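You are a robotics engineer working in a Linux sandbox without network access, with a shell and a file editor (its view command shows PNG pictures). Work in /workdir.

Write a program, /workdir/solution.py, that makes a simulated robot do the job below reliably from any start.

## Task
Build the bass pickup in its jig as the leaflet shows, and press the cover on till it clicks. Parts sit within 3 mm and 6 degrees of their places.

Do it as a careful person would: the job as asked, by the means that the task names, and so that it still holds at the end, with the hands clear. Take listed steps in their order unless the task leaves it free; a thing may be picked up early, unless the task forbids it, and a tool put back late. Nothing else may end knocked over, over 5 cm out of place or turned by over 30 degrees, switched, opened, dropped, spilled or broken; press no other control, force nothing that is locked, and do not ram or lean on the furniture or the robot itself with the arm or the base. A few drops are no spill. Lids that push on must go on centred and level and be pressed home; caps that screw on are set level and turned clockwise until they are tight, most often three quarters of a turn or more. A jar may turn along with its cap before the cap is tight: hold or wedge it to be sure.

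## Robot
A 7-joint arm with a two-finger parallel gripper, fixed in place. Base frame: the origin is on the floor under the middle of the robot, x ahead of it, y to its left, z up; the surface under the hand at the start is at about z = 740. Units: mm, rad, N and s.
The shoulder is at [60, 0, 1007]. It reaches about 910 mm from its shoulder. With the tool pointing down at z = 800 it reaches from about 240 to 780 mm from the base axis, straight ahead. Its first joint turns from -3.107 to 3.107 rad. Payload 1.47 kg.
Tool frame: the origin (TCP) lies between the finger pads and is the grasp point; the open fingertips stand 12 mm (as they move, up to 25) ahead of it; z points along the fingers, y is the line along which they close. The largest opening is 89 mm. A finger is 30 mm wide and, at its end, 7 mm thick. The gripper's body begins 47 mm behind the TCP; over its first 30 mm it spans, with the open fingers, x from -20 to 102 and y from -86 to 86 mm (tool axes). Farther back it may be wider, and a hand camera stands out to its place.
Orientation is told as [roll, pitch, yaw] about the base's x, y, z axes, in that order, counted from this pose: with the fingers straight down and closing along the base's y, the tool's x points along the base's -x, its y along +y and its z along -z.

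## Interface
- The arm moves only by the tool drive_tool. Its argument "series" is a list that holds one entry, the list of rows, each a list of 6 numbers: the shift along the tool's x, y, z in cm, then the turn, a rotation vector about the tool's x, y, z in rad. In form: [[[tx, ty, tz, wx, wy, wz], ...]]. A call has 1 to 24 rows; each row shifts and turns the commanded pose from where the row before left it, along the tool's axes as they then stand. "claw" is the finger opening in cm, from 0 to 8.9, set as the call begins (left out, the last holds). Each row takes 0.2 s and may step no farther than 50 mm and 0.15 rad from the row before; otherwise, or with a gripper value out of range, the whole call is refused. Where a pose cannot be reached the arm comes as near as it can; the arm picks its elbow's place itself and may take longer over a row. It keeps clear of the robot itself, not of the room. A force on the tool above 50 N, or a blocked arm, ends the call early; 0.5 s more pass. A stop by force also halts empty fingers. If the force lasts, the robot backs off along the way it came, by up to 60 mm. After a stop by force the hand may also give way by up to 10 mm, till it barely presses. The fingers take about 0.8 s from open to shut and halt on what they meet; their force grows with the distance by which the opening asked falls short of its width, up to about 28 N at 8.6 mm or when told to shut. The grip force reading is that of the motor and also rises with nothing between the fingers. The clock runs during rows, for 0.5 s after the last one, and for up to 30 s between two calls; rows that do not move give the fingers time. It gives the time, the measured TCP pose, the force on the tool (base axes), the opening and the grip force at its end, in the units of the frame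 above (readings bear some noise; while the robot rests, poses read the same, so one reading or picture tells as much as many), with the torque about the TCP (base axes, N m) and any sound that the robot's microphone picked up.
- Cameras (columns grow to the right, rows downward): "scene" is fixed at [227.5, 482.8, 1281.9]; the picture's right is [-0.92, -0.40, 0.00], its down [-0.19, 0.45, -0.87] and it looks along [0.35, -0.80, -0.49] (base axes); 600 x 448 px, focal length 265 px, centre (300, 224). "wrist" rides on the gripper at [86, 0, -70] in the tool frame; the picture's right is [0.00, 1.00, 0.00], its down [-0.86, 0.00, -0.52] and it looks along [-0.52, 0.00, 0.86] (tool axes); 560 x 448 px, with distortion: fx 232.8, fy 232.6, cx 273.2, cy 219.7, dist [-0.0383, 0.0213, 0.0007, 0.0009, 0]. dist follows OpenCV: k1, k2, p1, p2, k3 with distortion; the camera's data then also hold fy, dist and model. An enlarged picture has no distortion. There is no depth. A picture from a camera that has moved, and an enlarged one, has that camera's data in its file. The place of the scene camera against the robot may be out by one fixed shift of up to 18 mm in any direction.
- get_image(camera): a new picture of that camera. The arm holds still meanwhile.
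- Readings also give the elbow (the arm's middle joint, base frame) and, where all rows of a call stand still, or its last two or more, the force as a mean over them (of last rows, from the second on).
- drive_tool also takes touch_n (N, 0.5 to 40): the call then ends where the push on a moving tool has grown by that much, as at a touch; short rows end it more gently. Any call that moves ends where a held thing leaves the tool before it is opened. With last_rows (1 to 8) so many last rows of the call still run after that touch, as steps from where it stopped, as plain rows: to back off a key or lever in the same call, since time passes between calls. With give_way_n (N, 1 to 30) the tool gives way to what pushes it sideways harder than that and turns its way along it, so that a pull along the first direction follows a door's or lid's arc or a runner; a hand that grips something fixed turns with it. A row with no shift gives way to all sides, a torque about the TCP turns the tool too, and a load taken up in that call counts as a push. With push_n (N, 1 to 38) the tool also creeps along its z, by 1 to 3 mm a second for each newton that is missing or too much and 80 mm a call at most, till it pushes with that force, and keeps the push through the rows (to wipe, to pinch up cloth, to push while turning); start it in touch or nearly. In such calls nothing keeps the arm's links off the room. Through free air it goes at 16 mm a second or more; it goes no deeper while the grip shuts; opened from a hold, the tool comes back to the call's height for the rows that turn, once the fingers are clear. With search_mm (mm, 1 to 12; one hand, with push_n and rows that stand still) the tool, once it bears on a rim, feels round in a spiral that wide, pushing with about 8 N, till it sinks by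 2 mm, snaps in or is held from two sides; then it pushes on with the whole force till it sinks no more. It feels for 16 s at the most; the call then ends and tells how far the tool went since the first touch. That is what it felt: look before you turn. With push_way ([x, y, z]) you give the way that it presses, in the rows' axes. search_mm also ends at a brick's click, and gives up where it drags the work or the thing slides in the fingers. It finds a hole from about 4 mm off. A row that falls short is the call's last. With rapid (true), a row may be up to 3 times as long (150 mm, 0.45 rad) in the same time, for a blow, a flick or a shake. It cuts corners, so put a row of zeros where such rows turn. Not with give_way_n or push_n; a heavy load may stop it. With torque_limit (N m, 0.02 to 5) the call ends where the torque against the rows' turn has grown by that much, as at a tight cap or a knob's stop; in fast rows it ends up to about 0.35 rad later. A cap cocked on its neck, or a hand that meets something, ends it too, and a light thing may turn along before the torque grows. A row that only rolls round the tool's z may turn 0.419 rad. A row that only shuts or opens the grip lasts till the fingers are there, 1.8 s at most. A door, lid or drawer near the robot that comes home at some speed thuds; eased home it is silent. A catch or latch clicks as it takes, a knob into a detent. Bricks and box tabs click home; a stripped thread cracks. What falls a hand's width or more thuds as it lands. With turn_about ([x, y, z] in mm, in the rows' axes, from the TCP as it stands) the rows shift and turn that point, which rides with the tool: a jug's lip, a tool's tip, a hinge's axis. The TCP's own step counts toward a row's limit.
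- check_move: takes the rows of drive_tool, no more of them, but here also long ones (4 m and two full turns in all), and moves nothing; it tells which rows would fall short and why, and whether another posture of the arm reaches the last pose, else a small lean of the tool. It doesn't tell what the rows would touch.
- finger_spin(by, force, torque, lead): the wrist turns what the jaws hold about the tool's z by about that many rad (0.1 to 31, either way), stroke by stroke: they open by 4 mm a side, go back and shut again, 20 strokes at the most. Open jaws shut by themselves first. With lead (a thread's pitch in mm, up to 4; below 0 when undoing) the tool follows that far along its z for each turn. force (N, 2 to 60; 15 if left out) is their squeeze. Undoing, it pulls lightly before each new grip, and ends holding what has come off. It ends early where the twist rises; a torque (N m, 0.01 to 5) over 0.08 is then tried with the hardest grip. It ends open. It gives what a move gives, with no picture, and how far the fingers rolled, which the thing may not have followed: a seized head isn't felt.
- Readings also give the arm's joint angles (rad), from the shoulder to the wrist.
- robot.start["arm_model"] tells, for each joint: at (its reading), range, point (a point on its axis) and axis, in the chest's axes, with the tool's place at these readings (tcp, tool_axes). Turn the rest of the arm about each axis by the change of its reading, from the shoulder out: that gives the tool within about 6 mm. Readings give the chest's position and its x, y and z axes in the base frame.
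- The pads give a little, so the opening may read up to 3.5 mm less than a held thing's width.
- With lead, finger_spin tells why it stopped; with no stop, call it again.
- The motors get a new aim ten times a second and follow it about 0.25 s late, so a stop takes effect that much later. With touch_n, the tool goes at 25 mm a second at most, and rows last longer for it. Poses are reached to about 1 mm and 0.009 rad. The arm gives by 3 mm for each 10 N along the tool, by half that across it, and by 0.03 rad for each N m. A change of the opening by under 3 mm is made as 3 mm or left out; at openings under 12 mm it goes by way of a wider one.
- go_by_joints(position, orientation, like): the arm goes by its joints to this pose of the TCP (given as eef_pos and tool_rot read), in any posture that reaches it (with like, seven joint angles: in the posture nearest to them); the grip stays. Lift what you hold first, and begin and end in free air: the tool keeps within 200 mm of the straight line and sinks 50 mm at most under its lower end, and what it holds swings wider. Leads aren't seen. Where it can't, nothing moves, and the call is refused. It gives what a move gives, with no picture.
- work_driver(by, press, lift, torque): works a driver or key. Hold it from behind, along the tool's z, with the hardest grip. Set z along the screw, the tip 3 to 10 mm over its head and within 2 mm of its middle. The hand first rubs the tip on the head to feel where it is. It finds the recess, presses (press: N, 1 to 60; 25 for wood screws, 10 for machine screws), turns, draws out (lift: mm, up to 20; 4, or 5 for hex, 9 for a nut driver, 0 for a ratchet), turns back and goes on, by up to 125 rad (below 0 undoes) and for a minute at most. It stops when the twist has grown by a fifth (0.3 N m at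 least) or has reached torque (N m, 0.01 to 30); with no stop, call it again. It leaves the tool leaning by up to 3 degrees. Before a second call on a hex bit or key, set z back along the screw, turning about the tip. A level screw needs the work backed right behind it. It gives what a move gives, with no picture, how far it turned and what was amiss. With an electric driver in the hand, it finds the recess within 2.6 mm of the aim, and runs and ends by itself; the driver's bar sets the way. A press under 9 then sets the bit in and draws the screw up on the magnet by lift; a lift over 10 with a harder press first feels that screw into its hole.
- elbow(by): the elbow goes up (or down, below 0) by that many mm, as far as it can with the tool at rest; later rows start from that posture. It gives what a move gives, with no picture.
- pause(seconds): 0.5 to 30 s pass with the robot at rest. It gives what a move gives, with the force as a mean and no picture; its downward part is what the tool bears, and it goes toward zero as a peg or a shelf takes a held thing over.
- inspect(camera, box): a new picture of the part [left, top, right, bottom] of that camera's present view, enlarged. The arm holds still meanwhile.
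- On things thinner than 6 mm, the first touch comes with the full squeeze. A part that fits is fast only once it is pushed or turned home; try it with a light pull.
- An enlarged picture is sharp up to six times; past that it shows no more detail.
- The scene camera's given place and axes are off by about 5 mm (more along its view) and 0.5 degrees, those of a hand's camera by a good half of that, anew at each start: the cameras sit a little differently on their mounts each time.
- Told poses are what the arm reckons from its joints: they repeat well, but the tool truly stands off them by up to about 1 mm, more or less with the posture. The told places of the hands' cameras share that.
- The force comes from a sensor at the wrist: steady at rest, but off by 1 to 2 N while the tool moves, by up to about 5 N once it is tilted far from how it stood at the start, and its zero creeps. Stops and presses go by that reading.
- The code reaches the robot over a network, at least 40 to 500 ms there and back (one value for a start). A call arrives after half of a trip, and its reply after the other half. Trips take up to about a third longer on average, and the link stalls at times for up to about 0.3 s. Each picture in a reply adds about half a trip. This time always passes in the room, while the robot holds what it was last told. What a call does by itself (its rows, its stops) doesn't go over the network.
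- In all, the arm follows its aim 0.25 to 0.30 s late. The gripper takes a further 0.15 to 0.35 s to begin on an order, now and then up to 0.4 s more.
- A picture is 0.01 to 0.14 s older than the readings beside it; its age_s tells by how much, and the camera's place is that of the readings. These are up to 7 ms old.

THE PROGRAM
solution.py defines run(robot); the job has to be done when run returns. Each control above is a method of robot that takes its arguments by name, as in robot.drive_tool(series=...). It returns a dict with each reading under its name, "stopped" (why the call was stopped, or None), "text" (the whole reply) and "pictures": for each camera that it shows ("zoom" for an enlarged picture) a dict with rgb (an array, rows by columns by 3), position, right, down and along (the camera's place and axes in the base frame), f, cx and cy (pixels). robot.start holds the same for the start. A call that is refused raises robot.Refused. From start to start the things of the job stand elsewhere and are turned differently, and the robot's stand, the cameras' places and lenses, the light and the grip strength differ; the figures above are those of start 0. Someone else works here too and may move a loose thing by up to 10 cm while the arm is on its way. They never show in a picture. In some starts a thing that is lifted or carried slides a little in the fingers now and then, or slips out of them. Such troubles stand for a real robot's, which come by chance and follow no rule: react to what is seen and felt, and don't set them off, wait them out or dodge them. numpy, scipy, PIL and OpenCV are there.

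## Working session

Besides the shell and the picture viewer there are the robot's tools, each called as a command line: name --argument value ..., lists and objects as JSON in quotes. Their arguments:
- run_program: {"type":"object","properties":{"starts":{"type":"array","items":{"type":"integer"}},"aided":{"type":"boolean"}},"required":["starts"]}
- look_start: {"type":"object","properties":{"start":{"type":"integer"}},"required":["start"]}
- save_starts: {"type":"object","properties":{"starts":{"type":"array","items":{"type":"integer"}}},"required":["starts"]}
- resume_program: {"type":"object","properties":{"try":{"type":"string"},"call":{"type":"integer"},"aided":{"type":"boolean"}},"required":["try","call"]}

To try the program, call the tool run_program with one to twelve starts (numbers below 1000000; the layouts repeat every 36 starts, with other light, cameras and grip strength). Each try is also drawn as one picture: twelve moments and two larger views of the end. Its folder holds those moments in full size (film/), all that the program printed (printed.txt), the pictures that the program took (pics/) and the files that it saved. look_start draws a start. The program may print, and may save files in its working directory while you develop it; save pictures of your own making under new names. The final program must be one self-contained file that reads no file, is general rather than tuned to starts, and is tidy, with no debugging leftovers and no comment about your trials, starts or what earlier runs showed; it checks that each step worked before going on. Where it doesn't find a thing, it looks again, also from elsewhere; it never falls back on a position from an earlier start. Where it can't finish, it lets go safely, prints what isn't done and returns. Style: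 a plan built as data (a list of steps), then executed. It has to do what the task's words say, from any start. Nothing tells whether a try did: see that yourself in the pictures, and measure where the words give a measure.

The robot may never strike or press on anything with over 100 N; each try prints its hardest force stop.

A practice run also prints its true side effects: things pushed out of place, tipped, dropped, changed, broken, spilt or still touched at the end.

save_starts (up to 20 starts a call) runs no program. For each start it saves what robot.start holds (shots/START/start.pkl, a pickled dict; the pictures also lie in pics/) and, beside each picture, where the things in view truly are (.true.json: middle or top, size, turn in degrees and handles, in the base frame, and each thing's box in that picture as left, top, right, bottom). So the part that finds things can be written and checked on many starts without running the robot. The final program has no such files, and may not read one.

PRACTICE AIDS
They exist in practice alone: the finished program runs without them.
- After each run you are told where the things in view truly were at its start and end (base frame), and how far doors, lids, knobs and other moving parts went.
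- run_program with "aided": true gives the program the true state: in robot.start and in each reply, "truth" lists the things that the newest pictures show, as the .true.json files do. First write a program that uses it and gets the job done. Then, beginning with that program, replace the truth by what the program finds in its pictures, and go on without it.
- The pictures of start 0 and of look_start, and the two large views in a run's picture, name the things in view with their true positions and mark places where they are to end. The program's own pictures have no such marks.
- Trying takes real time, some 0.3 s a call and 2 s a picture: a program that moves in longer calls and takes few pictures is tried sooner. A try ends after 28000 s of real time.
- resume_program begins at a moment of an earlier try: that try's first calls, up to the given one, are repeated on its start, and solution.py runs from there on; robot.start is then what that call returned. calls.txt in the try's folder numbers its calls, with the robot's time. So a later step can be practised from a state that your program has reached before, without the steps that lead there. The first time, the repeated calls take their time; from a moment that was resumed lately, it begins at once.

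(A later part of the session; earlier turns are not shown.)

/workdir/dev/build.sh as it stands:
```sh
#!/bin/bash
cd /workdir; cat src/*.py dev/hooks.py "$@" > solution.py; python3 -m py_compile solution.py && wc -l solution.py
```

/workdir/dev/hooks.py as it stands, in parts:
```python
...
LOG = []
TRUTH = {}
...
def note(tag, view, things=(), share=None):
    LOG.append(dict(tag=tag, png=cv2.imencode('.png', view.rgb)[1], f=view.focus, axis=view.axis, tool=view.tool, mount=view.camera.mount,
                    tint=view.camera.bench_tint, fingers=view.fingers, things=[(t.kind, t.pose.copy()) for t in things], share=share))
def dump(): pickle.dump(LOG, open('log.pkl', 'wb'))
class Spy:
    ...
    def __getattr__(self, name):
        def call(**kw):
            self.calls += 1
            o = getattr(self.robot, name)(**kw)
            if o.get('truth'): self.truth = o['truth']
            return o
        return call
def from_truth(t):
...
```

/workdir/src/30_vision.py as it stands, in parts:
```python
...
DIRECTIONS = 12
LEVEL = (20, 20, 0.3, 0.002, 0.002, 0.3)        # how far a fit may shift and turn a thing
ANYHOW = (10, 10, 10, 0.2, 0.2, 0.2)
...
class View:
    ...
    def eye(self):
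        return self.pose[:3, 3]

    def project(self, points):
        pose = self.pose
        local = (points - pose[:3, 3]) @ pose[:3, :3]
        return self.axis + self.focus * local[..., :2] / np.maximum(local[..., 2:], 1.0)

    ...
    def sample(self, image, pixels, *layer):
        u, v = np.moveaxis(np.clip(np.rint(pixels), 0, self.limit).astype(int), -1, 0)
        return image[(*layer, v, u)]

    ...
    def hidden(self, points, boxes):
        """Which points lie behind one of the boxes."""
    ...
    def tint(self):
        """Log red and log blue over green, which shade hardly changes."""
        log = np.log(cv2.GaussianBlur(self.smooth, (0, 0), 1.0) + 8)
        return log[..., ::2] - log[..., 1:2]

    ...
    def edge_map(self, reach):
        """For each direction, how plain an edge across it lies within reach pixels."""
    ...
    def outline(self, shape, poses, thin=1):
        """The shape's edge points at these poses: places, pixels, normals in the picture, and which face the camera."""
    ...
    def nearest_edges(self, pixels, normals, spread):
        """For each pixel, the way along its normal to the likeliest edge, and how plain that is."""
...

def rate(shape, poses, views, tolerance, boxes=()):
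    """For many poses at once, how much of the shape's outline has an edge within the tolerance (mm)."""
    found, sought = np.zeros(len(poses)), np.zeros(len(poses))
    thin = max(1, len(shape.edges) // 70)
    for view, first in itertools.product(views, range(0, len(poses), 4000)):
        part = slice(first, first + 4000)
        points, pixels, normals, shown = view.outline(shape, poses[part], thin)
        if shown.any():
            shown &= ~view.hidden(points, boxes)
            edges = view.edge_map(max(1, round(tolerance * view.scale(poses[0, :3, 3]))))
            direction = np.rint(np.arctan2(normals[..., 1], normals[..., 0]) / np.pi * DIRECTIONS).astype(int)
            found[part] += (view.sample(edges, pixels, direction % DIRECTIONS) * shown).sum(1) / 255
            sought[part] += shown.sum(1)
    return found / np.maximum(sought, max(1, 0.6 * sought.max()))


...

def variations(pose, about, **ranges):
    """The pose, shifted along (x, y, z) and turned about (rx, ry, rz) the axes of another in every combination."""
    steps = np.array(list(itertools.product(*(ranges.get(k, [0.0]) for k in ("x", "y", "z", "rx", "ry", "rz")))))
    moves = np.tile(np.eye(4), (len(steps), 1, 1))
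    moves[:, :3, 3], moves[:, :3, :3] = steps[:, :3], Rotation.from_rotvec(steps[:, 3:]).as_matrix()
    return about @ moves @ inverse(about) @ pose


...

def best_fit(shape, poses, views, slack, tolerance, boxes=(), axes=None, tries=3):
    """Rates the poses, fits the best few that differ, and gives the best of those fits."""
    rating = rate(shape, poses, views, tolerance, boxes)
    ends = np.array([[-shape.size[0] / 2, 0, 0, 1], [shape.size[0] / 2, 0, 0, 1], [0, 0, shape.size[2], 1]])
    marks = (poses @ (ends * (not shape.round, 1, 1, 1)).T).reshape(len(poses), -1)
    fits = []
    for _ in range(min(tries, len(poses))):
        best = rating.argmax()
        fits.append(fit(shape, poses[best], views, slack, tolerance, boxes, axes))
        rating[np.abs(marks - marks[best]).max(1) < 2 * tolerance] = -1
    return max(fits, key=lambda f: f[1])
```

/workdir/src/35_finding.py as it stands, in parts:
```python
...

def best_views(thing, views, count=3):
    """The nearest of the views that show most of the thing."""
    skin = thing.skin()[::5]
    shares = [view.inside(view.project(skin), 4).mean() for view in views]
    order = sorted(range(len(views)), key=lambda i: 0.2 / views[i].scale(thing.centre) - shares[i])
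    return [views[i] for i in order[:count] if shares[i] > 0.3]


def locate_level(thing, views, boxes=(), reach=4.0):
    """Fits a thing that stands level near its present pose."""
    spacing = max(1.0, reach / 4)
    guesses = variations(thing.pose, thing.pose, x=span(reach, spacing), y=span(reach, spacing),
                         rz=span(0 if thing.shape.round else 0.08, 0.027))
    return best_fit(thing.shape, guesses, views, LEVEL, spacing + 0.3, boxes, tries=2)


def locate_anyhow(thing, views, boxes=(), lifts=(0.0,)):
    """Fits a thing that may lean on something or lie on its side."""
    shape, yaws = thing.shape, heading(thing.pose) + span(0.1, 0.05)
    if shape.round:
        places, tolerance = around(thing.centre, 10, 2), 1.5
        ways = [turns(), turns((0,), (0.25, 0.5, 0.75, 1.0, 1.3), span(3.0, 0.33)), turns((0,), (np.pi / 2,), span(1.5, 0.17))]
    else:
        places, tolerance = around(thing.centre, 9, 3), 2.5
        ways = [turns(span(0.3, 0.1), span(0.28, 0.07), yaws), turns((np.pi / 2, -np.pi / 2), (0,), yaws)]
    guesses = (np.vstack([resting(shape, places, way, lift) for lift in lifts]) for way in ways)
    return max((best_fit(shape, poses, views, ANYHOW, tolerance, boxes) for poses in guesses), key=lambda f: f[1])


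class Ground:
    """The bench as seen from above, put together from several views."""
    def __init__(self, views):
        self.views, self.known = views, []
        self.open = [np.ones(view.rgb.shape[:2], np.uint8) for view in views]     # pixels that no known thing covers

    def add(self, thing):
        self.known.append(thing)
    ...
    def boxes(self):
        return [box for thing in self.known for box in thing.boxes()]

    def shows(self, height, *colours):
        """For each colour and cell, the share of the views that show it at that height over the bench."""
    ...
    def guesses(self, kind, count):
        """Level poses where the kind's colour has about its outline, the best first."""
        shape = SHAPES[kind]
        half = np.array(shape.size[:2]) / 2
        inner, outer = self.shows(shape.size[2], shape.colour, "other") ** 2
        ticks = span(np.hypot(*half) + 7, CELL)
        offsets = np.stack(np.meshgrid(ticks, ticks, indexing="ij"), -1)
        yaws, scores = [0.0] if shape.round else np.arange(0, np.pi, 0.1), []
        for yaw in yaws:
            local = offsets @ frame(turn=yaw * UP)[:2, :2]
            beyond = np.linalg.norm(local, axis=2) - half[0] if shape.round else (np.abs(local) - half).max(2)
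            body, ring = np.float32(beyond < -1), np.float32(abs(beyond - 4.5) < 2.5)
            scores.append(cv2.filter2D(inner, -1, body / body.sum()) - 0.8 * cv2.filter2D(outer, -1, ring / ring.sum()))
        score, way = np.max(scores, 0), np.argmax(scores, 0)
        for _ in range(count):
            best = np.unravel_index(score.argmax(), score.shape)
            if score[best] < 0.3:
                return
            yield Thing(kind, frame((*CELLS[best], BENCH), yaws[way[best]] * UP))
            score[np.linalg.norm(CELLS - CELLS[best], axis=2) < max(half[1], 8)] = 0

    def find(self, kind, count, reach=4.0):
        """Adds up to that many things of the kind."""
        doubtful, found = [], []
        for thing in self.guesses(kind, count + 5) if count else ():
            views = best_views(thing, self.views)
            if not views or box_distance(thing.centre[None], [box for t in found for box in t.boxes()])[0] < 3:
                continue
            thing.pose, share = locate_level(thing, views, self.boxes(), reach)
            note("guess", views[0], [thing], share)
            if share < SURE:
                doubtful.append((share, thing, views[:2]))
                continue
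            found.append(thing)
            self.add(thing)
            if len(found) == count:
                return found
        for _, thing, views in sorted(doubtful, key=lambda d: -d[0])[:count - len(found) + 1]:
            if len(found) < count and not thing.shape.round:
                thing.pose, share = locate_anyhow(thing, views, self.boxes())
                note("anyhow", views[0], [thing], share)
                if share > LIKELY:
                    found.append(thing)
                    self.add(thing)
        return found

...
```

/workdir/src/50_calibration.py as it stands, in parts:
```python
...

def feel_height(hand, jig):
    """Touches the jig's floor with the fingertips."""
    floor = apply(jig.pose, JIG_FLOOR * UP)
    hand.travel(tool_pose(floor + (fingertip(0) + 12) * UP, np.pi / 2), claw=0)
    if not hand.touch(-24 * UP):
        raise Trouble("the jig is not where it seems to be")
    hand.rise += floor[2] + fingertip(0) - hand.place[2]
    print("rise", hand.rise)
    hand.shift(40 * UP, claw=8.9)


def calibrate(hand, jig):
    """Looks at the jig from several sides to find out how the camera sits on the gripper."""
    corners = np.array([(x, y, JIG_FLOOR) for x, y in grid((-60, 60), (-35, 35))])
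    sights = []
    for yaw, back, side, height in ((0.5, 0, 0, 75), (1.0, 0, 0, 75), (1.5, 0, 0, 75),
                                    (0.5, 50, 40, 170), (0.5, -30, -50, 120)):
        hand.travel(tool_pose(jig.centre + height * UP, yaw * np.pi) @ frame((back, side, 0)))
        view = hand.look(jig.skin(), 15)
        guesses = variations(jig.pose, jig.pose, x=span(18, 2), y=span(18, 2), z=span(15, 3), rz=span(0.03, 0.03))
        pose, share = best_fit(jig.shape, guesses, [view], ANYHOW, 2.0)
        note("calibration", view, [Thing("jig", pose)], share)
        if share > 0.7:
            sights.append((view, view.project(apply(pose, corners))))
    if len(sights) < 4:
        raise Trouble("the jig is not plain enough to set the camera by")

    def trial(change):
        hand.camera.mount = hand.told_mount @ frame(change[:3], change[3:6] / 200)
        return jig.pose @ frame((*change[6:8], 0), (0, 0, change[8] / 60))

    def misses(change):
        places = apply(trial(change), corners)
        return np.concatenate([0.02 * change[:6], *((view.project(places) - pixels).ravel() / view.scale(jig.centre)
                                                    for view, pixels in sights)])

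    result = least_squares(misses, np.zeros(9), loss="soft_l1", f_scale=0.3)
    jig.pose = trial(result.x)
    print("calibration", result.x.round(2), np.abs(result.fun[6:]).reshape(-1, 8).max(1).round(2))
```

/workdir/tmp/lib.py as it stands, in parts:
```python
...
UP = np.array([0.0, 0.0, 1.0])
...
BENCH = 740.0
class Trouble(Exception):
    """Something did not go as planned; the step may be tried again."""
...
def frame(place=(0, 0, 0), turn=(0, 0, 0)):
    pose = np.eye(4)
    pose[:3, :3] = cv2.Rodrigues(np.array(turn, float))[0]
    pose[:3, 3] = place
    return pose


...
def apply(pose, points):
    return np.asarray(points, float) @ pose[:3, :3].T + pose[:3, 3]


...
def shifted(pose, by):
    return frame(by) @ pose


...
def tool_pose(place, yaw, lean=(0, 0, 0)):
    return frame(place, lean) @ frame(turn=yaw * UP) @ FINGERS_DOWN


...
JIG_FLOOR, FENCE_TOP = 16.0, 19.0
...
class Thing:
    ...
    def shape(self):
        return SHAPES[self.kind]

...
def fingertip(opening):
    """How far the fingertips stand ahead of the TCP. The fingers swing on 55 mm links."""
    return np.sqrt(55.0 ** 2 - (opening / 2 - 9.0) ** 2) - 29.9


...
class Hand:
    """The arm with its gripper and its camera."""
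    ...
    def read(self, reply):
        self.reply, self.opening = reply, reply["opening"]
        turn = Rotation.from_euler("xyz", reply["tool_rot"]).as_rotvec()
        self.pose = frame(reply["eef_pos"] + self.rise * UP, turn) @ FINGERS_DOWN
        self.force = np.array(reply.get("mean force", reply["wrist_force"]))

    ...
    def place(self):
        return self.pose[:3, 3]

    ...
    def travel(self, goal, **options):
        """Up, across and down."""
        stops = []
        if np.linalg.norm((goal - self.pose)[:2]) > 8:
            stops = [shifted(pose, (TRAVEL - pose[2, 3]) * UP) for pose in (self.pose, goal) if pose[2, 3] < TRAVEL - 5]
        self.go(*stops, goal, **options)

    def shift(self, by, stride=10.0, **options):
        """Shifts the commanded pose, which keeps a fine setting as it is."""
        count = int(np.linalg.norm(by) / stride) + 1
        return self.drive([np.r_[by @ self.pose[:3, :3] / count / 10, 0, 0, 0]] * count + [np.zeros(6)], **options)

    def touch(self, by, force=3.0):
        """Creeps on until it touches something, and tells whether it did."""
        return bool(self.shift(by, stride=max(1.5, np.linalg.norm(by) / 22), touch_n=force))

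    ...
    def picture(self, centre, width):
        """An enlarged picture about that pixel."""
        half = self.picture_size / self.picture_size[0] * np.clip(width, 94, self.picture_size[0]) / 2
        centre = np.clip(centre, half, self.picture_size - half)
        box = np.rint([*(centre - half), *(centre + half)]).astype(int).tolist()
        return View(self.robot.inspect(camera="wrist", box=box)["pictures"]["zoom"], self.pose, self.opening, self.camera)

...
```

View /workdir/tmp/a.png

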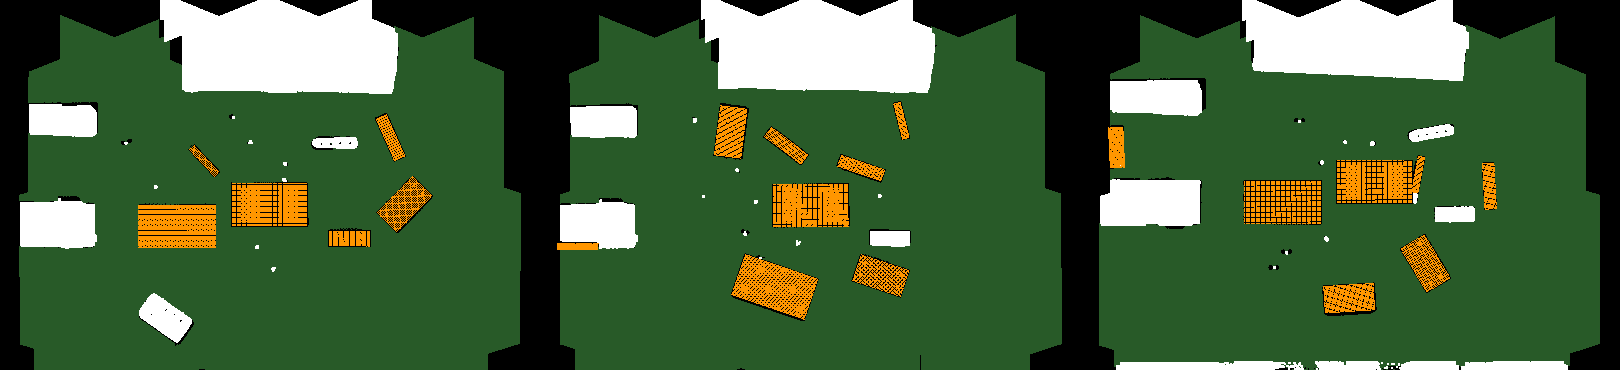

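```bash
cd /workdir && python3 - <<'E'
from dev.sub import sub
s=open('src/30_vision.py').read()
a=s.index('def rate(');b=s.index('def variations(');c=s.index('def best_fit(')
s=s[:a]+'''def rate(shape, poses, view, tolerance, boxes=()):
    """For many poses at once, how much of the shape's outline has an edge within the tolerance (mm)."""
    edges = view.edge_map(max(1, round(tolerance * view.scale(poses[0, :3, 3]))))
    found, sought = [], []
    for first in range(0, len(poses), 4000):
        points, pixels, normals, shown = view.outline(shape, poses[first:first + 4000], max(1, len(shape.edges) // 70))
        shown &= ~view.hidden(points, boxes)
        direction = np.rint(np.arctan2(normals[..., 1], normals[..., 0]) / np.pi * DIRECTIONS).astype(int)
        found.extend((view.sample(edges, pixels, direction % DIRECTIONS) * shown).sum(1) / 255)
        sought.extend(shown.sum(1))
    return found / np.maximum(sought, max(1, 0.6 * max(sought)))


def fit(shape, pose, view, slack, search=1.5, boxes=(), axes=None):
    """Draws the shape onto the edges within about search mm. The slack tells how far it is likely to
    shift along and turn about the axes. Gives the pose and the share of the outline that was found."""
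    axes = np.eye(3) if axes is None else axes[:3, :3]
    stiffness = np.diag(1 / np.square(slack))
    start, centre, change = pose, apply(pose, shape.middle), np.zeros(6)
    scale = view.scale(centre)
    for spread in search * 0.65 ** np.arange(9):
        points, pixels, normals, shown = (a[0] for a in view.outline(shape, pose[None]))
        shown &= ~view.hidden(points, [*view.fingers, *boxes])
        if shown.sum() < 8:
            return start, 0.0
        points, pixels, normals = points[shown], pixels[shown], normals[shown]
        width = max(1.2, spread * scale)
        ways, plain = view.nearest_edges(pixels, normals, width)
        weights = plain / (1 + (1.5 * ways / width) ** 2) ** 2 / width
        by_shift = np.column_stack([((view.project(points + 0.01 * a) - pixels) * normals).sum(1) * 100 for a in axes.T])
        slopes = np.hstack([by_shift, np.cross((points - apply(pose, shape.middle)) @ axes, by_shift)])
        change += np.linalg.solve(stiffness + slopes.T @ (slopes * weights[:, None]), slopes.T @ (ways * weights) - stiffness @ change)
        pose = frame(centre + axes @ change[:3], axes @ change[3:]) @ frame(-centre) @ start
    found = np.clip(3 * plain - 0.5, 0, 1) * np.exp(-0.5 * (ways / max(1.0, 0.2 * scale)) ** 2)
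    return pose, found.sum() / max(len(points), 0.25 * len(shape.edges))


'''+s[b:c]+s[c:].replace('views','view')
open('src/30_vision.py','w').write(s)
sub('src/50_calibration.py','[view]','view')
s=open('src/35_finding.py').read()
s=s.replace('def locate_level(thing, views,','def locate_level(thing, view,').replace('guesses, views, LEVEL','guesses, view, LEVEL').replace('def locate_anyhow(thing, views,','def locate_anyhow(thing, view,').replace('poses, views, ANYHOW','poses, view, ANYHOW').replace('views, count=3','views, count=2')
open('src/35_finding.py','w').write(s)
f='src/35_finding.py'
sub(f,"""# pixels that no known thing covers
""","""# pixels that no known thing covers
        self.unseen = self.shows(10, "bench", "other").sum(0) < 0.9
""")
sub(f,"cv2.filter2D(outer, -1,","cv2.filter2D(outer + self.unseen, -1,")
sub(f,"""            yield Thing(kind,""","""            self.score = score[best]
            yield Thing(kind,""")
sub(f,"""            thing.pose, share = locate_level(thing, views, self.boxes(), reach)
            note("guess", views[0], [thing], share)""","""            thing.pose, share = max((locate_level(thing, view, self.boxes(), reach) for view in views), key=lambda f: f[1])
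            note(f"guess {self.score:.2f}", views[0], [thing], share)""")
sub(f,"doubtful.append((share, thing, views[:2]))","doubtful.append((share, thing, views[0]))")
sub(f,"for _, thing, views in sorted","for _, thing, view in sorted")
sub(f,"""locate_anyhow(thing, views, self.boxes())
                note("anyhow", views[0],""","""locate_anyhow(thing, view, self.boxes())
                note("anyhow", view,""")
s=open('src/50_calibration.py').read()
a=s.index('def feel_height');b=s.index('def calibrate')
s=s[:a]+s[b:]+'''

def feel_height(hand, jig):
    """Touches the jig's floor, so that heights as seen and as felt agree."""
    floor = apply(jig.pose, JIG_FLOOR * UP)
    hand.travel(tool_pose(floor + (fingertip(0) + 8) * UP, np.pi / 2), claw=0)
    if not hand.touch(-16 * UP):
        raise Trouble("the jig is not as high as it looks")
    hand.rise = floor[2] + fingertip(0) - hand.place[2]
    hand.camera.mount = shifted(hand.camera.mount, hand.rise * UP)
    print("rise", hand.rise)
    hand.shift(40 * UP)
'''
open('src/50_calibration.py','w').write(s)
E
cat > src/55_survey.py <<'E'


# ---------------------------------------------------------------- the bench

def overview(hand):
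    """Pictures of the whole bench from above, every part of it from two sides."""
    stops = [(450, y) for y in (-330, -110, 110, 330)] + [(630, 310), (690, 110), (690, -110), (630, -310)]
    views = []
    for yaw, way in ((np.pi / 2, 1), (1.5 * np.pi, -1)):
        for x, y in stops[::way]:
            hand.travel(tool_pose((x, y, BENCH + 260), yaw), stride=48)
            views.append(hand.picture(np.array([hand.axis[0] - 30 * way * (x > 500), 0]), 280))
            note("overview", views[-1])
    hand.camera.bench_tint = np.median([view.tint()[::8, ::8] for view in views], (0, 1, 2))
    return views
E
python3 - <<'E'
import sys; sys.path.insert(0,'/workdir')
from dev.sub import sub
sub('dev/hooks.py',"            if o.get('truth'): self.truth = o['truth']","            if o.get('truth'):\n                self.truth = o['truth']\n                for t in o['truth']: TRUTH[(t['name'], tuple(t['centre']))] = t")
sub('dev/hooks.py',"def dump(): pickle.dump(LOG, open('log.pkl', 'wb'))","def dump(**more): pickle.dump(LOG, open('log.pkl', 'wb')); pickle.dump(dict(truth=list(TRUTH.values()), **more), open('more.pkl', 'wb'))")
E
cat > dev/collect.py <<'E'
def run(robot):
    robot = Spy(robot); h = Hand(robot); jig = None
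    try:
        V = overview(h)
        jig = next(Ground(V).guesses('jig', 1))
        calibrate(h, jig); feel_height(h, jig)
    finally:
        dump(mount=h.camera.mount, tint=h.camera.bench_tint, jig=jig and jig.pose)
E
dev/build.sh dev/collect.py
```

```text
811 solution.py
```

run_program --starts '[9,10,12,19,21,24,25,26,29,31,34,35]' --aided true

```text
start 9: the program crashed; ended at 19 s after 17 calls; force stops 0; side effects: none; picture: runs/014_start9/film.png
truly, at the start (base frame, mm): pickup base plate middle [467.0, -69.0, 756.0], turned -11.0 degrees; ceramic bar magnet middle [752.0, 101.0, 744.0], turned 4.0 degrees; wound bass coil middle [729.0, -60.0, 746.0], turned -73.0 degrees; wound bass coil middle [480.0, 80.0, 746.0], turned 14.0 degrees; steel pole piece middle [650.0, 55.0, 751.0], turned -108.0 degrees; steel pole piece middle [658.0, 154.0, 751.0], turned 60.0 degrees; steel pole piece middle [635.0, -91.0, 751.0], turned 171.0 degrees; steel pole piece middle [492.0, -146.0, 751.0], turned -105.0 degrees; steel pole piece middle [461.0, 25.0, 751.0], turned -70.0 degrees; steel pole piece middle [672.0, -105.0, 751.0], turned 43.0 degrees; steel pole piece middle [738.0, 34.0, 751.0], turned -114.0 degrees; bass pickup cover middle [743.0, 298.0, 751.0], turned -14.0 degrees; plate rest middle [532.0, -110.0, 745.0], turned -90.0 degrees; pole piece stand middle [557.0, 235.0, 748.0], turned -90.0 degrees
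truly, at the end (base frame, mm): pickup base plate middle [467.0, -69.0, 756.0], turned -11.0 degrees; ceramic bar magnet middle [752.0, 101.0, 744.0], turned 4.0 degrees; wound bass coil middle [729.0, -60.0, 746.0], turned -73.0 degrees; wound bass coil middle [480.0, 80.0, 746.0], turned 14.0 degrees; steel pole piece middle [650.0, 55.0, 751.0], turned -108.0 degrees; steel pole piece middle [658.0, 154.0, 751.0], turned 60.0 degrees; steel pole piece middle [635.0, -91.0, 751.0], turned 171.0 degrees; steel pole piece middle [492.0, -146.0, 751.0], turned -105.0 degrees; steel pole piece middle [461.0, 25.0, 751.0], turned -70.0 degrees; steel pole piece middle [672.0, -105.0, 751.0], turned 43.0 degrees; steel pole piece middle [738.0, 34.0, 751.0], turned -114.0 degrees; steel pole piece middle [758.0, 237.0, 751.0], turned -116.0 degrees; bass pickup cover middle [743.0, 298.0, 751.0], turned -14.0 degrees; plate rest middle [532.0, -110.0, 745.0], turned -90.0 degrees; pickup leaflet middle [926.0, -40.0, 873.0], turned -90.0 degrees
Traceback (most recent call last):
  File "solution.py", line 807, in run
    V = overview(h)
  File "solution.py", line 770, in overview
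    hand.travel(tool_pose((x, y, BENCH + 260), yaw), stride=48)
    ~~~~~~~~~~~^^^^^^^^^^^^^^^^^^^^^^^^^^^^^^^^^^^^^^^^^^^^^^^^
  File "solution.py", line 689, in travel
    self.go(*stops, goal, **options)
    ~~~~~~~^^^^^^^^^^^^^^^^^^^^^^^^^
  File "solution.py", line 682, in go
    raise Trouble("the arm does not get there")
<run_path>.Trouble: the arm does not get there

start 10: the program ran to its end; ended at 88 s after 49 calls; force stops 0; side effects: none; picture: runs/014_start10/film.png
truly, at the start (base frame, mm): pickup base plate middle [698.0, -240.0, 755.0], turned 172.0 degrees; ceramic bar magnet middle [631.0, -270.0, 744.0], turned -140.0 degrees; wound bass coil middle [484.0, 59.0, 746.0], turned -11.0 degrees; wound bass coil middle [689.0, -133.0, 746.0], turned -30.0 degrees; steel pole piece middle [703.0, 176.0, 751.0], turned 8.0 degrees; steel pole piece middle [573.0, 45.0, 751.0], turned -1.0 degrees; steel pole piece middle [676.0, 118.0, 751.0], turned -49.0 degrees; steel pole piece middle [474.0, -50.0, 751.0], turned 34.0 degrees; steel pole piece middle [489.0, 102.0, 751.0], turned 19.0 degrees; steel pole piece middle [771.0, 188.0, 751.0], turned -34.0 degrees; steel pole piece middle [724.0, 227.0, 751.0], turned -36.0 degrees; bass pickup cover middle [775.0, 13.0, 751.0], turned 164.0 degrees; pole piece stand middle [607.0, 185.0, 748.0], turned -90.0 degrees
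truly, at the end (base frame, mm): pickup base plate middle [698.0, -240.0, 755.0], turned 172.0 degrees; ceramic bar magnet middle [631.0, -270.0, 744.0], turned -140.0 degrees; wound bass coil middle [484.0, 59.0, 746.0], turned -11.0 degrees; wound bass coil middle [689.0, -133.0, 746.0], turned -30.0 degrees; steel pole piece middle [703.0, 176.0, 751.0], turned 8.0 degrees; steel pole piece middle [573.0, 45.0, 751.0], turned -1.0 degrees; steel pole piece middle [676.0, 118.0, 751.0], turned -49.0 degrees; steel pole piece middle [474.0, -50.0, 751.0], turned 34.0 degrees; steel pole piece middle [489.0, 102.0, 751.0], turned 19.0 degrees; steel pole piece middle [771.0, 188.0, 751.0], turned -34.0 degrees; steel pole piece middle [724.0, 227.0, 751.0], turned -36.0 degrees; bass pickup cover middle [775.0, 13.0, 751.0], turned 164.0 degrees; plate rest middle [582.0, -160.0, 745.0], turned -90.0 degrees; pole piece stand middle [607.0, 185.0, 748.0], turned -90.0 degrees; pickup leaflet middle [951.0, -89.0, 873.0], turned -90.0 degrees
calibration [ 0.59  0.51  0.65  0.98  0.21  0.78  0.33  1.11 -1.63] [0.57 0.15 0.52 0.48 0.43]
rise 0.45863986500216924

start 12: the program ran to its end; ended at 96 s after 48 calls; force stops 0; side effects: none; picture: runs/014_start12/film.png
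truly, at the start (base frame, mm): pickup base plate middle [408.0, -142.0, 751.0], turned -108.0 degrees; ceramic bar magnet middle [716.0, -181.0, 744.0], turned 15.0 degrees; wound bass coil middle [668.0, 46.0, 746.0], turned -127.0 degrees; wound bass coil middle [620.0, -102.0, 746.0], turned 71.0 degrees; steel pole piece middle [445.0, 99.0, 752.0], turned -96.0 degrees; steel pole piece middle [555.0, 109.0, 751.0], turned 58.0 degrees; steel pole piece middle [565.0, 213.0, 751.0], turned 121.0 degrees; steel pole piece middle [471.0, 25.0, 751.0], turned 41.0 degrees; steel pole piece middle [490.0, 130.0, 751.0], turned 158.0 degrees; steel pole piece middle [567.0, -140.0, 751.0], turned 129.0 degrees; steel pole piece middle [617.0, 145.0, 751.0], turned 85.0 degrees; steel pole piece middle [717.0, 230.0, 751.0], turned 132.0 degrees; bass pickup cover middle [693.0, 158.0, 751.0], turned -7.0 degrees; pole piece stand middle [383.0, 71.0, 748.0], turned -109.0 degrees; plate rest middle [482.0, -160.0, 745.0], turned -90.0 degrees
truly, at the end (base frame, mm): pickup base plate middle [408.0, -142.0, 751.0], turned -108.0 degrees; ceramic bar magnet middle [716.0, -181.0, 744.0], turned 15.0 degrees; wound bass coil middle [668.0, 46.0, 746.0], turned -127.0 degrees; wound bass coil middle [620.0, -102.0, 746.0], turned 71.0 degrees; steel pole piece middle [445.0, 99.0, 752.0], turned -96.0 degrees; steel pole piece middle [555.0, 109.0, 751.0], turned 58.0 degrees; steel pole piece middle [471.0, 25.0, 751.0], turned 41.0 degrees; steel pole piece middle [490.0, 130.0, 751.0], turned 158.0 degrees; steel pole piece middle [617.0, 145.0, 751.0], turned 85.0 degrees; steel pole piece middle [717.0, 230.0, 751.0], turned 132.0 degrees; bass pickup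 cover middle [693.0, 158.0, 751.0], turned -7.0 degrees; plate rest middle [482.0, -160.0, 745.0], turned -90.0 degrees; pole piece stand middle [383.0, 71.0, 748.0], turned -109.0 degrees; pickup leaflet middle [879.0, -29.0, 873.0], turned -91.0 degrees
calibration [-0.29  0.55 -1.34  0.57  1.3   0.43  0.19 -0.9  -1.71] [0.61 0.26 0.37 0.42 0.5 ]
rise 0.05863986500219198

start 19: the program ran to its end; ended at 91 s after 47 calls; force stops 0; side effects: none; picture: runs/014_start19/film.png
truly, at the start (base frame, mm): pickup base plate middle [434.0, -153.0, 751.0], turned 31.0 degrees; ceramic bar magnet middle [612.0, -138.0, 744.0], turned 169.0 degrees; wound bass coil middle [587.0, -280.0, 746.0], turned 3.0 degrees; wound bass coil middle [695.0, -163.0, 746.0], turned 100.0 degrees; steel pole piece middle [564.0, -132.0, 745.0], turned 79.0 degrees; steel pole piece middle [636.0, 56.0, 751.0], turned 113.0 degrees; steel pole piece middle [455.0, 127.0, 751.0], turned 126.0 degrees; steel pole piece middle [674.0, -45.0, 751.0], turned -166.0 degrees; steel pole piece middle [677.0, 9.0, 751.0], turned 1.0 degrees; steel pole piece middle [425.0, 150.0, 751.0], turned 44.0 degrees; steel pole piece middle [717.0, 101.0, 751.0], turned 71.0 degrees; steel pole piece middle [481.0, 47.0, 751.0], turned 47.0 degrees; bass pickup cover middle [364.0, 2.0, 751.0], turned 94.0 degrees; plate rest middle [532.0, -210.0, 745.0], turned -90.0 degrees; pole piece stand middle [557.0, 135.0, 748.0], turned -90.0 degrees
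truly, at the end (base frame, mm): pickup base plate middle [434.0, -153.0, 751.0], turned 31.0 degrees; ceramic bar magnet middle [612.0, -138.0, 744.0], turned 169.0 degrees; wound bass coil middle [587.0, -280.0, 746.0], turned 3.0 degrees; wound bass coil middle [695.0, -163.0, 746.0], turned 100.0 degrees; steel pole piece middle [564.0, -132.0, 745.0], turned 79.0 degrees; steel pole piece middle [636.0, 56.0, 751.0], turned 113.0 degrees; steel pole piece middle [455.0, 127.0, 751.0], turned 126.0 degrees; steel pole piece middle [674.0, -45.0, 751.0], turned -166.0 degrees; steel pole piece middle [677.0, 9.0, 751.0], turned 1.0 degrees; steel pole piece middle [425.0, 150.0, 751.0], turned 44.0 degrees; steel pole piece middle [717.0, 101.0, 751.0], turned 71.0 degrees; steel pole piece middle [481.0, 47.0, 751.0], turned 47.0 degrees; bass pickup cover middle [364.0, 2.0, 751.0], turned 94.0 degrees; plate rest middle [532.0, -210.0, 745.0], turned -90.0 degrees; pole piece stand middle [557.0, 135.0, 748.0], turned -90.0 degrees; pickup leaflet middle [912.0, -20.0, 873.0], turned -93.0 degrees
calibration [ 1.31  2.62 -0.46  1.38 -0.56 -0.92  0.93 -0.53 -1.71] [0.37 0.44 0.31 0.58 0.62]
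rise 0.558639865002192

start 21: the program ran to its end; ended at 97 s after 48 calls; force stops 0; side effects: none; picture: runs/014_start21/film.png
truly, at the start (base frame, mm): pickup base plate middle [383.0, -42.0, 751.0], turned -27.0 degrees; ceramic bar magnet middle [386.0, 111.0, 744.0], turned -76.0 degrees; wound bass coil middle [589.0, -207.0, 746.0], turned 19.0 degrees; wound bass coil middle [686.0, -135.0, 746.0], turned -95.0 degrees; steel pole piece middle [355.0, 123.0, 745.0], turned 104.0 degrees; steel pole piece middle [585.0, 154.0, 751.0], turned 139.0 degrees; steel pole piece middle [623.0, -96.0, 751.0], turned 96.0 degrees; steel pole piece middle [446.0, 305.0, 751.0], turned -102.0 degrees; steel pole piece middle [709.0, -27.0, 751.0], turned 160.0 degrees; steel pole piece middle [613.0, 160.0, 751.0], turned 75.0 degrees; steel pole piece middle [726.0, -107.0, 751.0], turned 40.0 degrees; steel pole piece middle [631.0, -69.0, 751.0], turned 160.0 degrees; bass pickup cover middle [620.0, 248.0, 751.0], turned 116.0 degrees; pole piece stand middle [507.0, 185.0, 748.0], turned -90.0 degrees; plate rest middle [482.0, -160.0, 745.0], turned -90.0 degrees
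truly, at the end (base frame, mm): pickup base plate middle [383.0, -42.0, 751.0], turned -27.0 degrees; ceramic bar magnet middle [386.0, 111.0, 744.0], turned -76.0 degrees; wound bass coil middle [589.0, -207.0, 746.0], turned 19.0 degrees; wound bass coil middle [686.0, -135.0, 746.0], turned -95.0 degrees; steel pole piece middle [355.0, 123.0, 745.0], turned 104.0 degrees; steel pole piece middle [623.0, -96.0, 751.0], turned 96.0 degrees; steel pole piece middle [446.0, 305.0, 751.0], turned -102.0 degrees; steel pole piece middle [709.0, -27.0, 751.0], turned 160.0 degrees; steel pole piece middle [631.0, -69.0, 751.0], turned 160.0 degrees; bass pickup cover middle [620.0, 248.0, 751.0], turned 116.0 degrees; plate rest middle [482.0, -160.0, 745.0], turned -90.0 degrees; pole piece stand middle [507.0, 185.0, 748.0], turned -90.0 degrees; pickup leaflet middle [884.0, 4.0, 873.0], turned -90.0 degrees
calibration [ 3.06  2.75 -0.16  0.89 -1.76 -0.23 -1.25 -1.27 -1.66] [0.78 0.37 0.47 0.67 0.74]
rise -0.34136013499789897

start 24: the program ran to its end; ended at 73 s after 47 calls; force stops 0; side effects: none; picture: runs/014_start24/film.png
truly, at the start (base frame, mm): pickup base plate middle [493.0, -227.0, 756.0], turned 179.0 degrees; ceramic bar magnet middle [708.0, -272.0, 744.0], turned 15.0 degrees; wound bass coil middle [518.0, -119.0, 746.0], turned 89.0 degrees; wound bass coil middle [786.0, -71.0, 746.0], turned 13.0 degrees; steel pole piece middle [748.0, -181.0, 751.0], turned -106.0 degrees; steel pole piece middle [607.0, -273.0, 751.0], turned -59.0 degrees; steel pole piece middle [671.0, 126.0, 751.0], turned -66.0 degrees; steel pole piece middle [720.0, -200.0, 751.0], turned 96.0 degrees; steel pole piece middle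 [485.0, -171.0, 751.0], turned -99.0 degrees; steel pole piece middle [475.0, -121.0, 751.0], turned 108.0 degrees; bass pickup cover middle [748.0, 21.0, 751.0], turned -28.0 degrees; plate rest middle [527.0, -289.0, 745.0], turned -79.0 degrees
truly, at the end (base frame, mm): pickup base plate middle [493.0, -227.0, 756.0], turned 179.0 degrees; ceramic bar magnet middle [708.0, -272.0, 744.0], turned 15.0 degrees; wound bass coil middle [518.0, -119.0, 746.0], turned 89.0 degrees; wound bass coil middle [786.0, -71.0, 746.0], turned 13.0 degrees; steel pole piece middle [748.0, -181.0, 751.0], turned -106.0 degrees; steel pole piece middle [607.0, -273.0, 751.0], turned -59.0 degrees; steel pole piece middle [671.0, 126.0, 751.0], turned -66.0 degrees; steel pole piece middle [720.0, -200.0, 751.0], turned 96.0 degrees; steel pole piece middle [567.0, -113.0, 751.0], turned 177.0 degrees; steel pole piece middle [485.0, -171.0, 751.0], turned -99.0 degrees; steel pole piece middle [554.0, -75.0, 751.0], turned -37.0 degrees; steel pole piece middle [475.0, -121.0, 751.0], turned 108.0 degrees; bass pickup cover middle [748.0, 21.0, 751.0], turned -28.0 degrees; plate rest middle [527.0, -289.0, 745.0], turned -79.0 degrees; pole piece stand middle [607.0, 35.0, 748.0], turned -90.0 degrees; pickup leaflet middle [974.0, -140.0, 873.0], turned -89.0 degrees
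calibration [-1.12  3.27 -2.56  0.19  0.52  0.09  2.04  1.03 -1.64] [0.36 0.22 0.18 0.38 0.58]
rise -0.041360134997830755

start 25: the program ran to its end; ended at 97 s after 47 calls; force stops 0; side effects: none; picture: runs/014_start25/film.png
truly, at the start (base frame, mm): pickup base plate middle [637.0, -75.0, 751.0], turned -86.0 degrees; ceramic bar magnet middle [593.0, -194.0, 744.0], turned 60.0 degrees; wound bass coil middle [720.0, -32.0, 746.0], turned 115.0 degrees; wound bass coil middle [613.0, -296.0, 746.0], turned 70.0 degrees; steel pole piece middle [427.0, 41.0, 752.0], turned 56.0 degrees; steel pole piece middle [557.0, 263.0, 751.0], turned -122.0 degrees; steel pole piece middle [618.0, 46.0, 751.0], turned 146.0 degrees; steel pole piece middle [603.0, 87.0, 751.0], turned -71.0 degrees; steel pole piece middle [581.0, 219.0, 751.0], turned -158.0 degrees; steel pole piece middle [444.0, -69.0, 751.0], turned 112.0 degrees; steel pole piece middle [358.0, -96.0, 751.0], turned 86.0 degrees; steel pole piece middle [414.0, -221.0, 751.0], turned -157.0 degrees; bass pickup cover middle [698.0, 111.0, 751.0], turned -59.0 degrees; plate rest middle [482.0, -210.0, 745.0], turned -90.0 degrees; pole piece stand middle [435.0, 119.0, 748.0], turned -56.0 degrees
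truly, at the end (base frame, mm): pickup base plate middle [637.0, -75.0, 751.0], turned -86.0 degrees; ceramic bar magnet middle [593.0, -194.0, 744.0], turned 60.0 degrees; wound bass coil middle [720.0, -32.0, 746.0], turned 115.0 degrees; steel pole piece middle [427.0, 41.0, 752.0], turned 56.0 degrees; steel pole piece middle [557.0, 263.0, 751.0], turned -122.0 degrees; steel pole piece middle [618.0, 46.0, 751.0], turned 146.0 degrees; steel pole piece middle [603.0, 87.0, 751.0], turned -71.0 degrees; steel pole piece middle [581.0, 219.0, 751.0], turned -158.0 degrees; steel pole piece middle [444.0, -69.0, 751.0], turned 112.0 degrees; steel pole piece middle [358.0, -96.0, 751.0], turned 86.0 degrees; bass pickup cover middle [698.0, 111.0, 751.0], turned -59.0 degrees; plate rest middle [482.0, -210.0, 745.0], turned -90.0 degrees; pole piece stand middle [435.0, 119.0, 748.0], turned -56.0 degrees; pickup leaflet middle [874.0, -28.0, 873.0], turned -91.0 degrees
calibration [-2.07  0.4  -4.18 -0.51  0.01  1.86 -0.11 -1.08 -1.93] [0.27 0.35 0.21 0.25 0.64]
rise -0.041360134997830755

start 26: the program ran to its end; ended at 79 s after 49 calls; force stops 0; side effects: none; picture: runs/014_start26/film.png
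truly, at the start (base frame, mm): pickup base plate middle [408.0, -92.0, 751.0], turned 153.0 degrees; ceramic bar magnet middle [597.0, 106.0, 744.0], turned -59.0 degrees; wound bass coil middle [679.0, -98.0, 746.0], turned -175.0 degrees; wound bass coil middle [649.0, -228.0, 746.0], turned 6.0 degrees; steel pole piece middle [710.0, 1.0, 751.0], turned -34.0 degrees; steel pole piece middle [629.0, 57.0, 751.0], turned -18.0 degrees; steel pole piece middle [718.0, 43.0, 751.0], turned 137.0 degrees; steel pole piece middle [403.0, 19.0, 751.0], turned -13.0 degrees; steel pole piece middle [727.0, -40.0, 751.0], turned 51.0 degrees; steel pole piece middle [660.0, 74.0, 751.0], turned 150.0 degrees; steel pole piece middle [429.0, 262.0, 751.0], turned 101.0 degrees; steel pole piece middle [641.0, -67.0, 745.0], turned 178.0 degrees; bass pickup cover middle [615.0, 222.0, 751.0], turned 118.0 degrees; pole piece stand middle [507.0, 135.0, 748.0], turned -90.0 degrees; plate rest middle [482.0, -210.0, 745.0], turned -90.0 degrees; pickup leaflet middle [867.0, -20.0, 873.0], turned -92.0 degrees
truly, at the end (base frame, mm): pickup base plate middle [408.0, -92.0, 751.0], turned 153.0 degrees; ceramic bar magnet middle [597.0, 106.0, 744.0], turned -59.0 degrees; wound bass coil middle [679.0, -98.0, 746.0], turned -175.0 degrees; steel pole piece middle [710.0, 1.0, 751.0], turned -34.0 degrees; steel pole piece middle [629.0, 57.0, 751.0], turned -18.0 degrees; steel pole piece middle [718.0, 43.0, 751.0], turned 137.0 degrees; steel pole piece middle [403.0, 19.0, 751.0], turned -13.0 degrees; steel pole piece middle [727.0, -40.0, 751.0], turned 51.0 degrees; steel pole piece middle [660.0, 74.0, 751.0], turned 150.0 degrees; steel pole piece middle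 [429.0, 262.0, 751.0], turned 101.0 degrees; steel pole piece middle [641.0, -67.0, 745.0], turned 178.0 degrees; bass pickup cover middle [615.0, 222.0, 751.0], turned 118.0 degrees; plate rest middle [482.0, -210.0, 745.0], turned -90.0 degrees; pole piece stand middle [507.0, 135.0, 748.0], turned -90.0 degrees; pickup leaflet middle [867.0, -20.0, 873.0], turned -92.0 degrees
calibration [ 4.91 -0.15  1.42 -0.08 -0.2  -1.22  0.2   2.89 -1.59] [0.31 0.48 0.3  0.48 0.5 ]
rise -0.24136013499787623

start 29: the program ran to its end; ended at 79 s after 48 calls; force stops 0; side effects: none; picture: runs/014_start29/film.png
truly, at the start (base frame, mm): pickup base plate middle [453.0, -79.0, 751.0], turned 120.0 degrees; ceramic bar magnet middle [707.0, 175.0, 744.0], turned 141.0 degrees; wound bass coil middle [782.0, -237.0, 746.0], turned -55.0 degrees; wound bass coil middle [568.0, -320.0, 746.0], turned 65.0 degrees; steel pole piece middle [745.0, 241.0, 751.0], turned -146.0 degrees; steel pole piece middle [781.0, 133.0, 751.0], turned 90.0 degrees; steel pole piece middle [687.0, 73.0, 751.0], turned 104.0 degrees; steel pole piece middle [689.0, 187.0, 759.0], turned 18.0 degrees; steel pole piece middle [751.0, 118.0, 751.0], turned -101.0 degrees; steel pole piece middle [717.0, 115.0, 751.0], turned 15.0 degrees; steel pole piece middle [668.0, 254.0, 751.0], turned 54.0 degrees; bass pickup cover middle [777.0, 36.0, 751.0], turned -12.0 degrees; pole piece stand middle [607.0, 135.0, 748.0], turned -90.0 degrees
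truly, at the end (base frame, mm): pickup base plate middle [453.0, -79.0, 751.0], turned 120.0 degrees; ceramic bar magnet middle [707.0, 175.0, 744.0], turned 141.0 degrees; wound bass coil middle [782.0, -237.0, 746.0], turned -55.0 degrees; wound bass coil middle [568.0, -320.0, 746.0], turned 65.0 degrees; steel pole piece middle [541.0, -24.0, 751.0], turned 91.0 degrees; steel pole piece middle [781.0, 133.0, 751.0], turned 90.0 degrees; steel pole piece middle [687.0, 73.0, 751.0], turned 104.0 degrees; steel pole piece middle [751.0, 118.0, 751.0], turned -101.0 degrees; steel pole piece middle [717.0, 115.0, 751.0], turned 15.0 degrees; bass pickup cover middle [777.0, 36.0, 751.0], turned -12.0 degrees; plate rest middle [582.0, -210.0, 745.0], turned -90.0 degrees; pole piece stand middle [607.0, 135.0, 748.0], turned -90.0 degrees; pickup leaflet middle [976.0, -78.0, 873.0], turned -92.0 degrees
calibration [-1.21 -0.41 -3.32 -0.41  0.79  1.02  0.19  0.96 -1.62] [0.38 0.24 0.16 0.3  0.64]
rise 0.05863986500219198

start 31: the program ran to its end; ended at 79 s after 48 calls; force stops 0; side effects: none; picture: runs/014_start31/film.png
truly, at the start (base frame, mm): pickup base plate middle [388.0, -46.0, 751.0], turned 129.0 degrees; ceramic bar magnet middle [545.0, -236.0, 744.0], turned 174.0 degrees; wound bass coil middle [842.0, -19.0, 746.0], turned 100.0 degrees; wound bass coil middle [648.0, -184.0, 746.0], turned -4.0 degrees; steel pole piece middle [532.0, 85.0, 751.0], turned 131.0 degrees; steel pole piece middle [683.0, 353.0, 751.0], turned 30.0 degrees; steel pole piece middle [763.0, 118.0, 751.0], turned 23.0 degrees; steel pole piece middle [713.0, -52.0, 751.0], turned -159.0 degrees; steel pole piece middle [563.0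, 53.0, 751.0], turned -20.0 degrees; steel pole piece middle [497.0, 180.0, 751.0], turned 56.0 degrees; steel pole piece middle [526.0, 143.0, 751.0], turned -100.0 degrees; steel pole piece middle [520.0, 298.0, 751.0], turned -34.0 degrees; bass pickup cover middle [756.0, 245.0, 751.0], turned 117.0 degrees; pole piece stand middle [607.0, 235.0, 748.0], turned -90.0 degrees
truly, at the end (base frame, mm): pickup base plate middle [388.0, -46.0, 751.0], turned 129.0 degrees; ceramic bar magnet middle [545.0, -236.0, 744.0], turned 174.0 degrees; wound bass coil middle [842.0, -19.0, 746.0], turned 100.0 degrees; wound bass coil middle [648.0, -184.0, 746.0], turned -4.0 degrees; steel pole piece middle [532.0, 85.0, 751.0], turned 131.0 degrees; steel pole piece middle [683.0, 353.0, 751.0], turned 30.0 degrees; steel pole piece middle [763.0, 118.0, 751.0], turned 23.0 degrees; steel pole piece middle [713.0, -52.0, 751.0], turned -159.0 degrees; steel pole piece middle [563.0, 53.0, 751.0], turned -20.0 degrees; steel pole piece middle [497.0, 180.0, 751.0], turned 56.0 degrees; steel pole piece middle [526.0, 143.0, 751.0], turned -100.0 degrees; steel pole piece middle [520.0, 298.0, 751.0], turned -34.0 degrees; bass pickup cover middle [756.0, 245.0, 751.0], turned 117.0 degrees; plate rest middle [582.0, -110.0, 745.0], turned -90.0 degrees; pole piece stand middle [607.0, 235.0, 748.0], turned -90.0 degrees; pickup leaflet middle [977.0, 64.0, 873.0], turned -89.0 degrees
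calibration [-0.24 -0.23  2.15 -0.19 -0.3  -0.32 -0.55 -0.89 -1.7 ] [0.44 0.64 0.4  0.39 0.5 ]
rise -0.041360134997830755

start 34: the program ran to its end; ended at 73 s after 48 calls; force stops 0; side effects: none; picture: runs/014_start34/film.png
truly, at the start (base frame, mm): pickup base plate middle [762.0, 89.0, 751.0], turned 0.0 degrees; ceramic bar magnet middle [815.0, 11.0, 744.0], turned -35.0 degrees; wound bass coil middle [711.0, -217.0, 746.0], turned -8.0 degrees; wound bass coil middle [785.0, -108.0, 746.0], turned -77.0 degrees; steel pole piece middle [560.0, 89.0, 751.0], turned -16.0 degrees; steel pole piece middle [496.0, 239.0, 751.0], turned 152.0 degrees; steel pole piece middle [757.0, -12.0, 751.0], turned 105.0 degrees; steel pole piece middle [505.0, 207.0, 751.0], turned -180.0 degrees; steel pole piece middle [670.0, 394.0, 751.0], turned -33.0 degrees; steel pole piece middle [413.0, 259.0, 751.0], turned -180.0 degrees; steel pole piece middle [526.0, 167.0, 751.0], turned -113.0 degrees; bass pickup cover middle [724.0, 257.0, 751.0], turned 161.0 degrees; plate rest middle [582.0, -110.0, 745.0], turned -90.0 degrees
truly, at the end (base frame, mm): pickup base plate middle [762.0, 89.0, 751.0], turned 0.0 degrees; ceramic bar magnet middle [815.0, 11.0, 744.0], turned -35.0 degrees; wound bass coil middle [711.0, -217.0, 746.0], turned -8.0 degrees; wound bass coil middle [785.0, -108.0, 746.0], turned -77.0 degrees; steel pole piece middle [560.0, 89.0, 751.0], turned -16.0 degrees; steel pole piece middle [496.0, 239.0, 751.0], turned 152.0 degrees; steel pole piece middle [757.0, -12.0, 751.0], turned 105.0 degrees; steel pole piece middle [505.0, 207.0, 751.0], turned -180.0 degrees; steel pole piece middle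 [670.0, 394.0, 751.0], turned -33.0 degrees; steel pole piece middle [413.0, 259.0, 751.0], turned -180.0 degrees; steel pole piece middle [557.0, -26.0, 751.0], turned -43.0 degrees; steel pole piece middle [526.0, 167.0, 751.0], turned -113.0 degrees; bass pickup cover middle [724.0, 257.0, 751.0], turned 161.0 degrees; plate rest middle [582.0, -110.0, 745.0], turned -90.0 degrees; pole piece stand middle [607.0, 235.0, 748.0], turned -90.0 degrees; pickup leaflet middle [976.0, 93.0, 873.0], turned -89.0 degrees
calibration [-3.55  1.43 -1.96  0.99  0.5  -0.32 -1.33 -0.36 -1.6 ] [0.43 0.47 0.46 0.34 0.56]
rise 0.658639865002101

start 35: the program ran to its end; ended at 91 s after 48 calls; force stops 0; side effects: none; picture: runs/014_start35/film.png
truly, at the start (base frame, mm): pickup base plate middle [630.0, -159.0, 759.0], turned -102.0 degrees; ceramic bar magnet middle [706.0, 222.0, 744.0], turned -164.0 degrees; wound bass coil middle [823.0, -166.0, 746.0], turned 13.0 degrees; wound bass coil middle [436.0, -26.0, 746.0], turned 168.0 degrees; steel pole piece middle [682.0, 176.0, 751.0], turned 177.0 degrees; steel pole piece middle [522.0, -161.0, 751.0], turned 25.0 degrees; steel pole piece middle [594.0, 8.0, 751.0], turned -38.0 degrees; steel pole piece middle [586.0, -46.0, 751.0], turned 56.0 degrees; steel pole piece middle [561.0, 25.0, 751.0], turned -62.0 degrees; steel pole piece middle [712.0, 271.0, 751.0], turned -1.0 degrees; bass pickup cover middle [738.0, -67.0, 751.0], turned -149.0 degrees; plate rest middle [608.0, -158.0, 745.0], turned -113.0 degrees
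truly, at the end (base frame, mm): pickup base plate middle [630.0, -159.0, 759.0], turned -102.0 degrees; ceramic bar magnet middle [706.0, 222.0, 744.0], turned -164.0 degrees; wound bass coil middle [823.0, -166.0, 746.0], turned 13.0 degrees; wound bass coil middle [436.0, -26.0, 746.0], turned 168.0 degrees; steel pole piece middle [594.0, 8.0, 751.0], turned -38.0 degrees; steel pole piece middle [586.0, -46.0, 751.0], turned 56.0 degrees; steel pole piece middle [561.0, 25.0, 751.0], turned -62.0 degrees; bass pickup cover middle [738.0, -67.0, 751.0], turned -149.0 degrees; pole piece stand middle [607.0, 235.0, 748.0], turned -90.0 degrees; plate rest middle [608.0, -158.0, 745.0], turned -113.0 degrees; pickup leaflet middle [935.0, 91.0, 873.0], turned -95.0 degrees
calibration [-2.35  0.33  2.06 -0.7  -1.1   0.33  0.27  1.14 -2.  ] [0.32 0.48 0.27 0.48 0.65]
rise -0.1413601349978535
```

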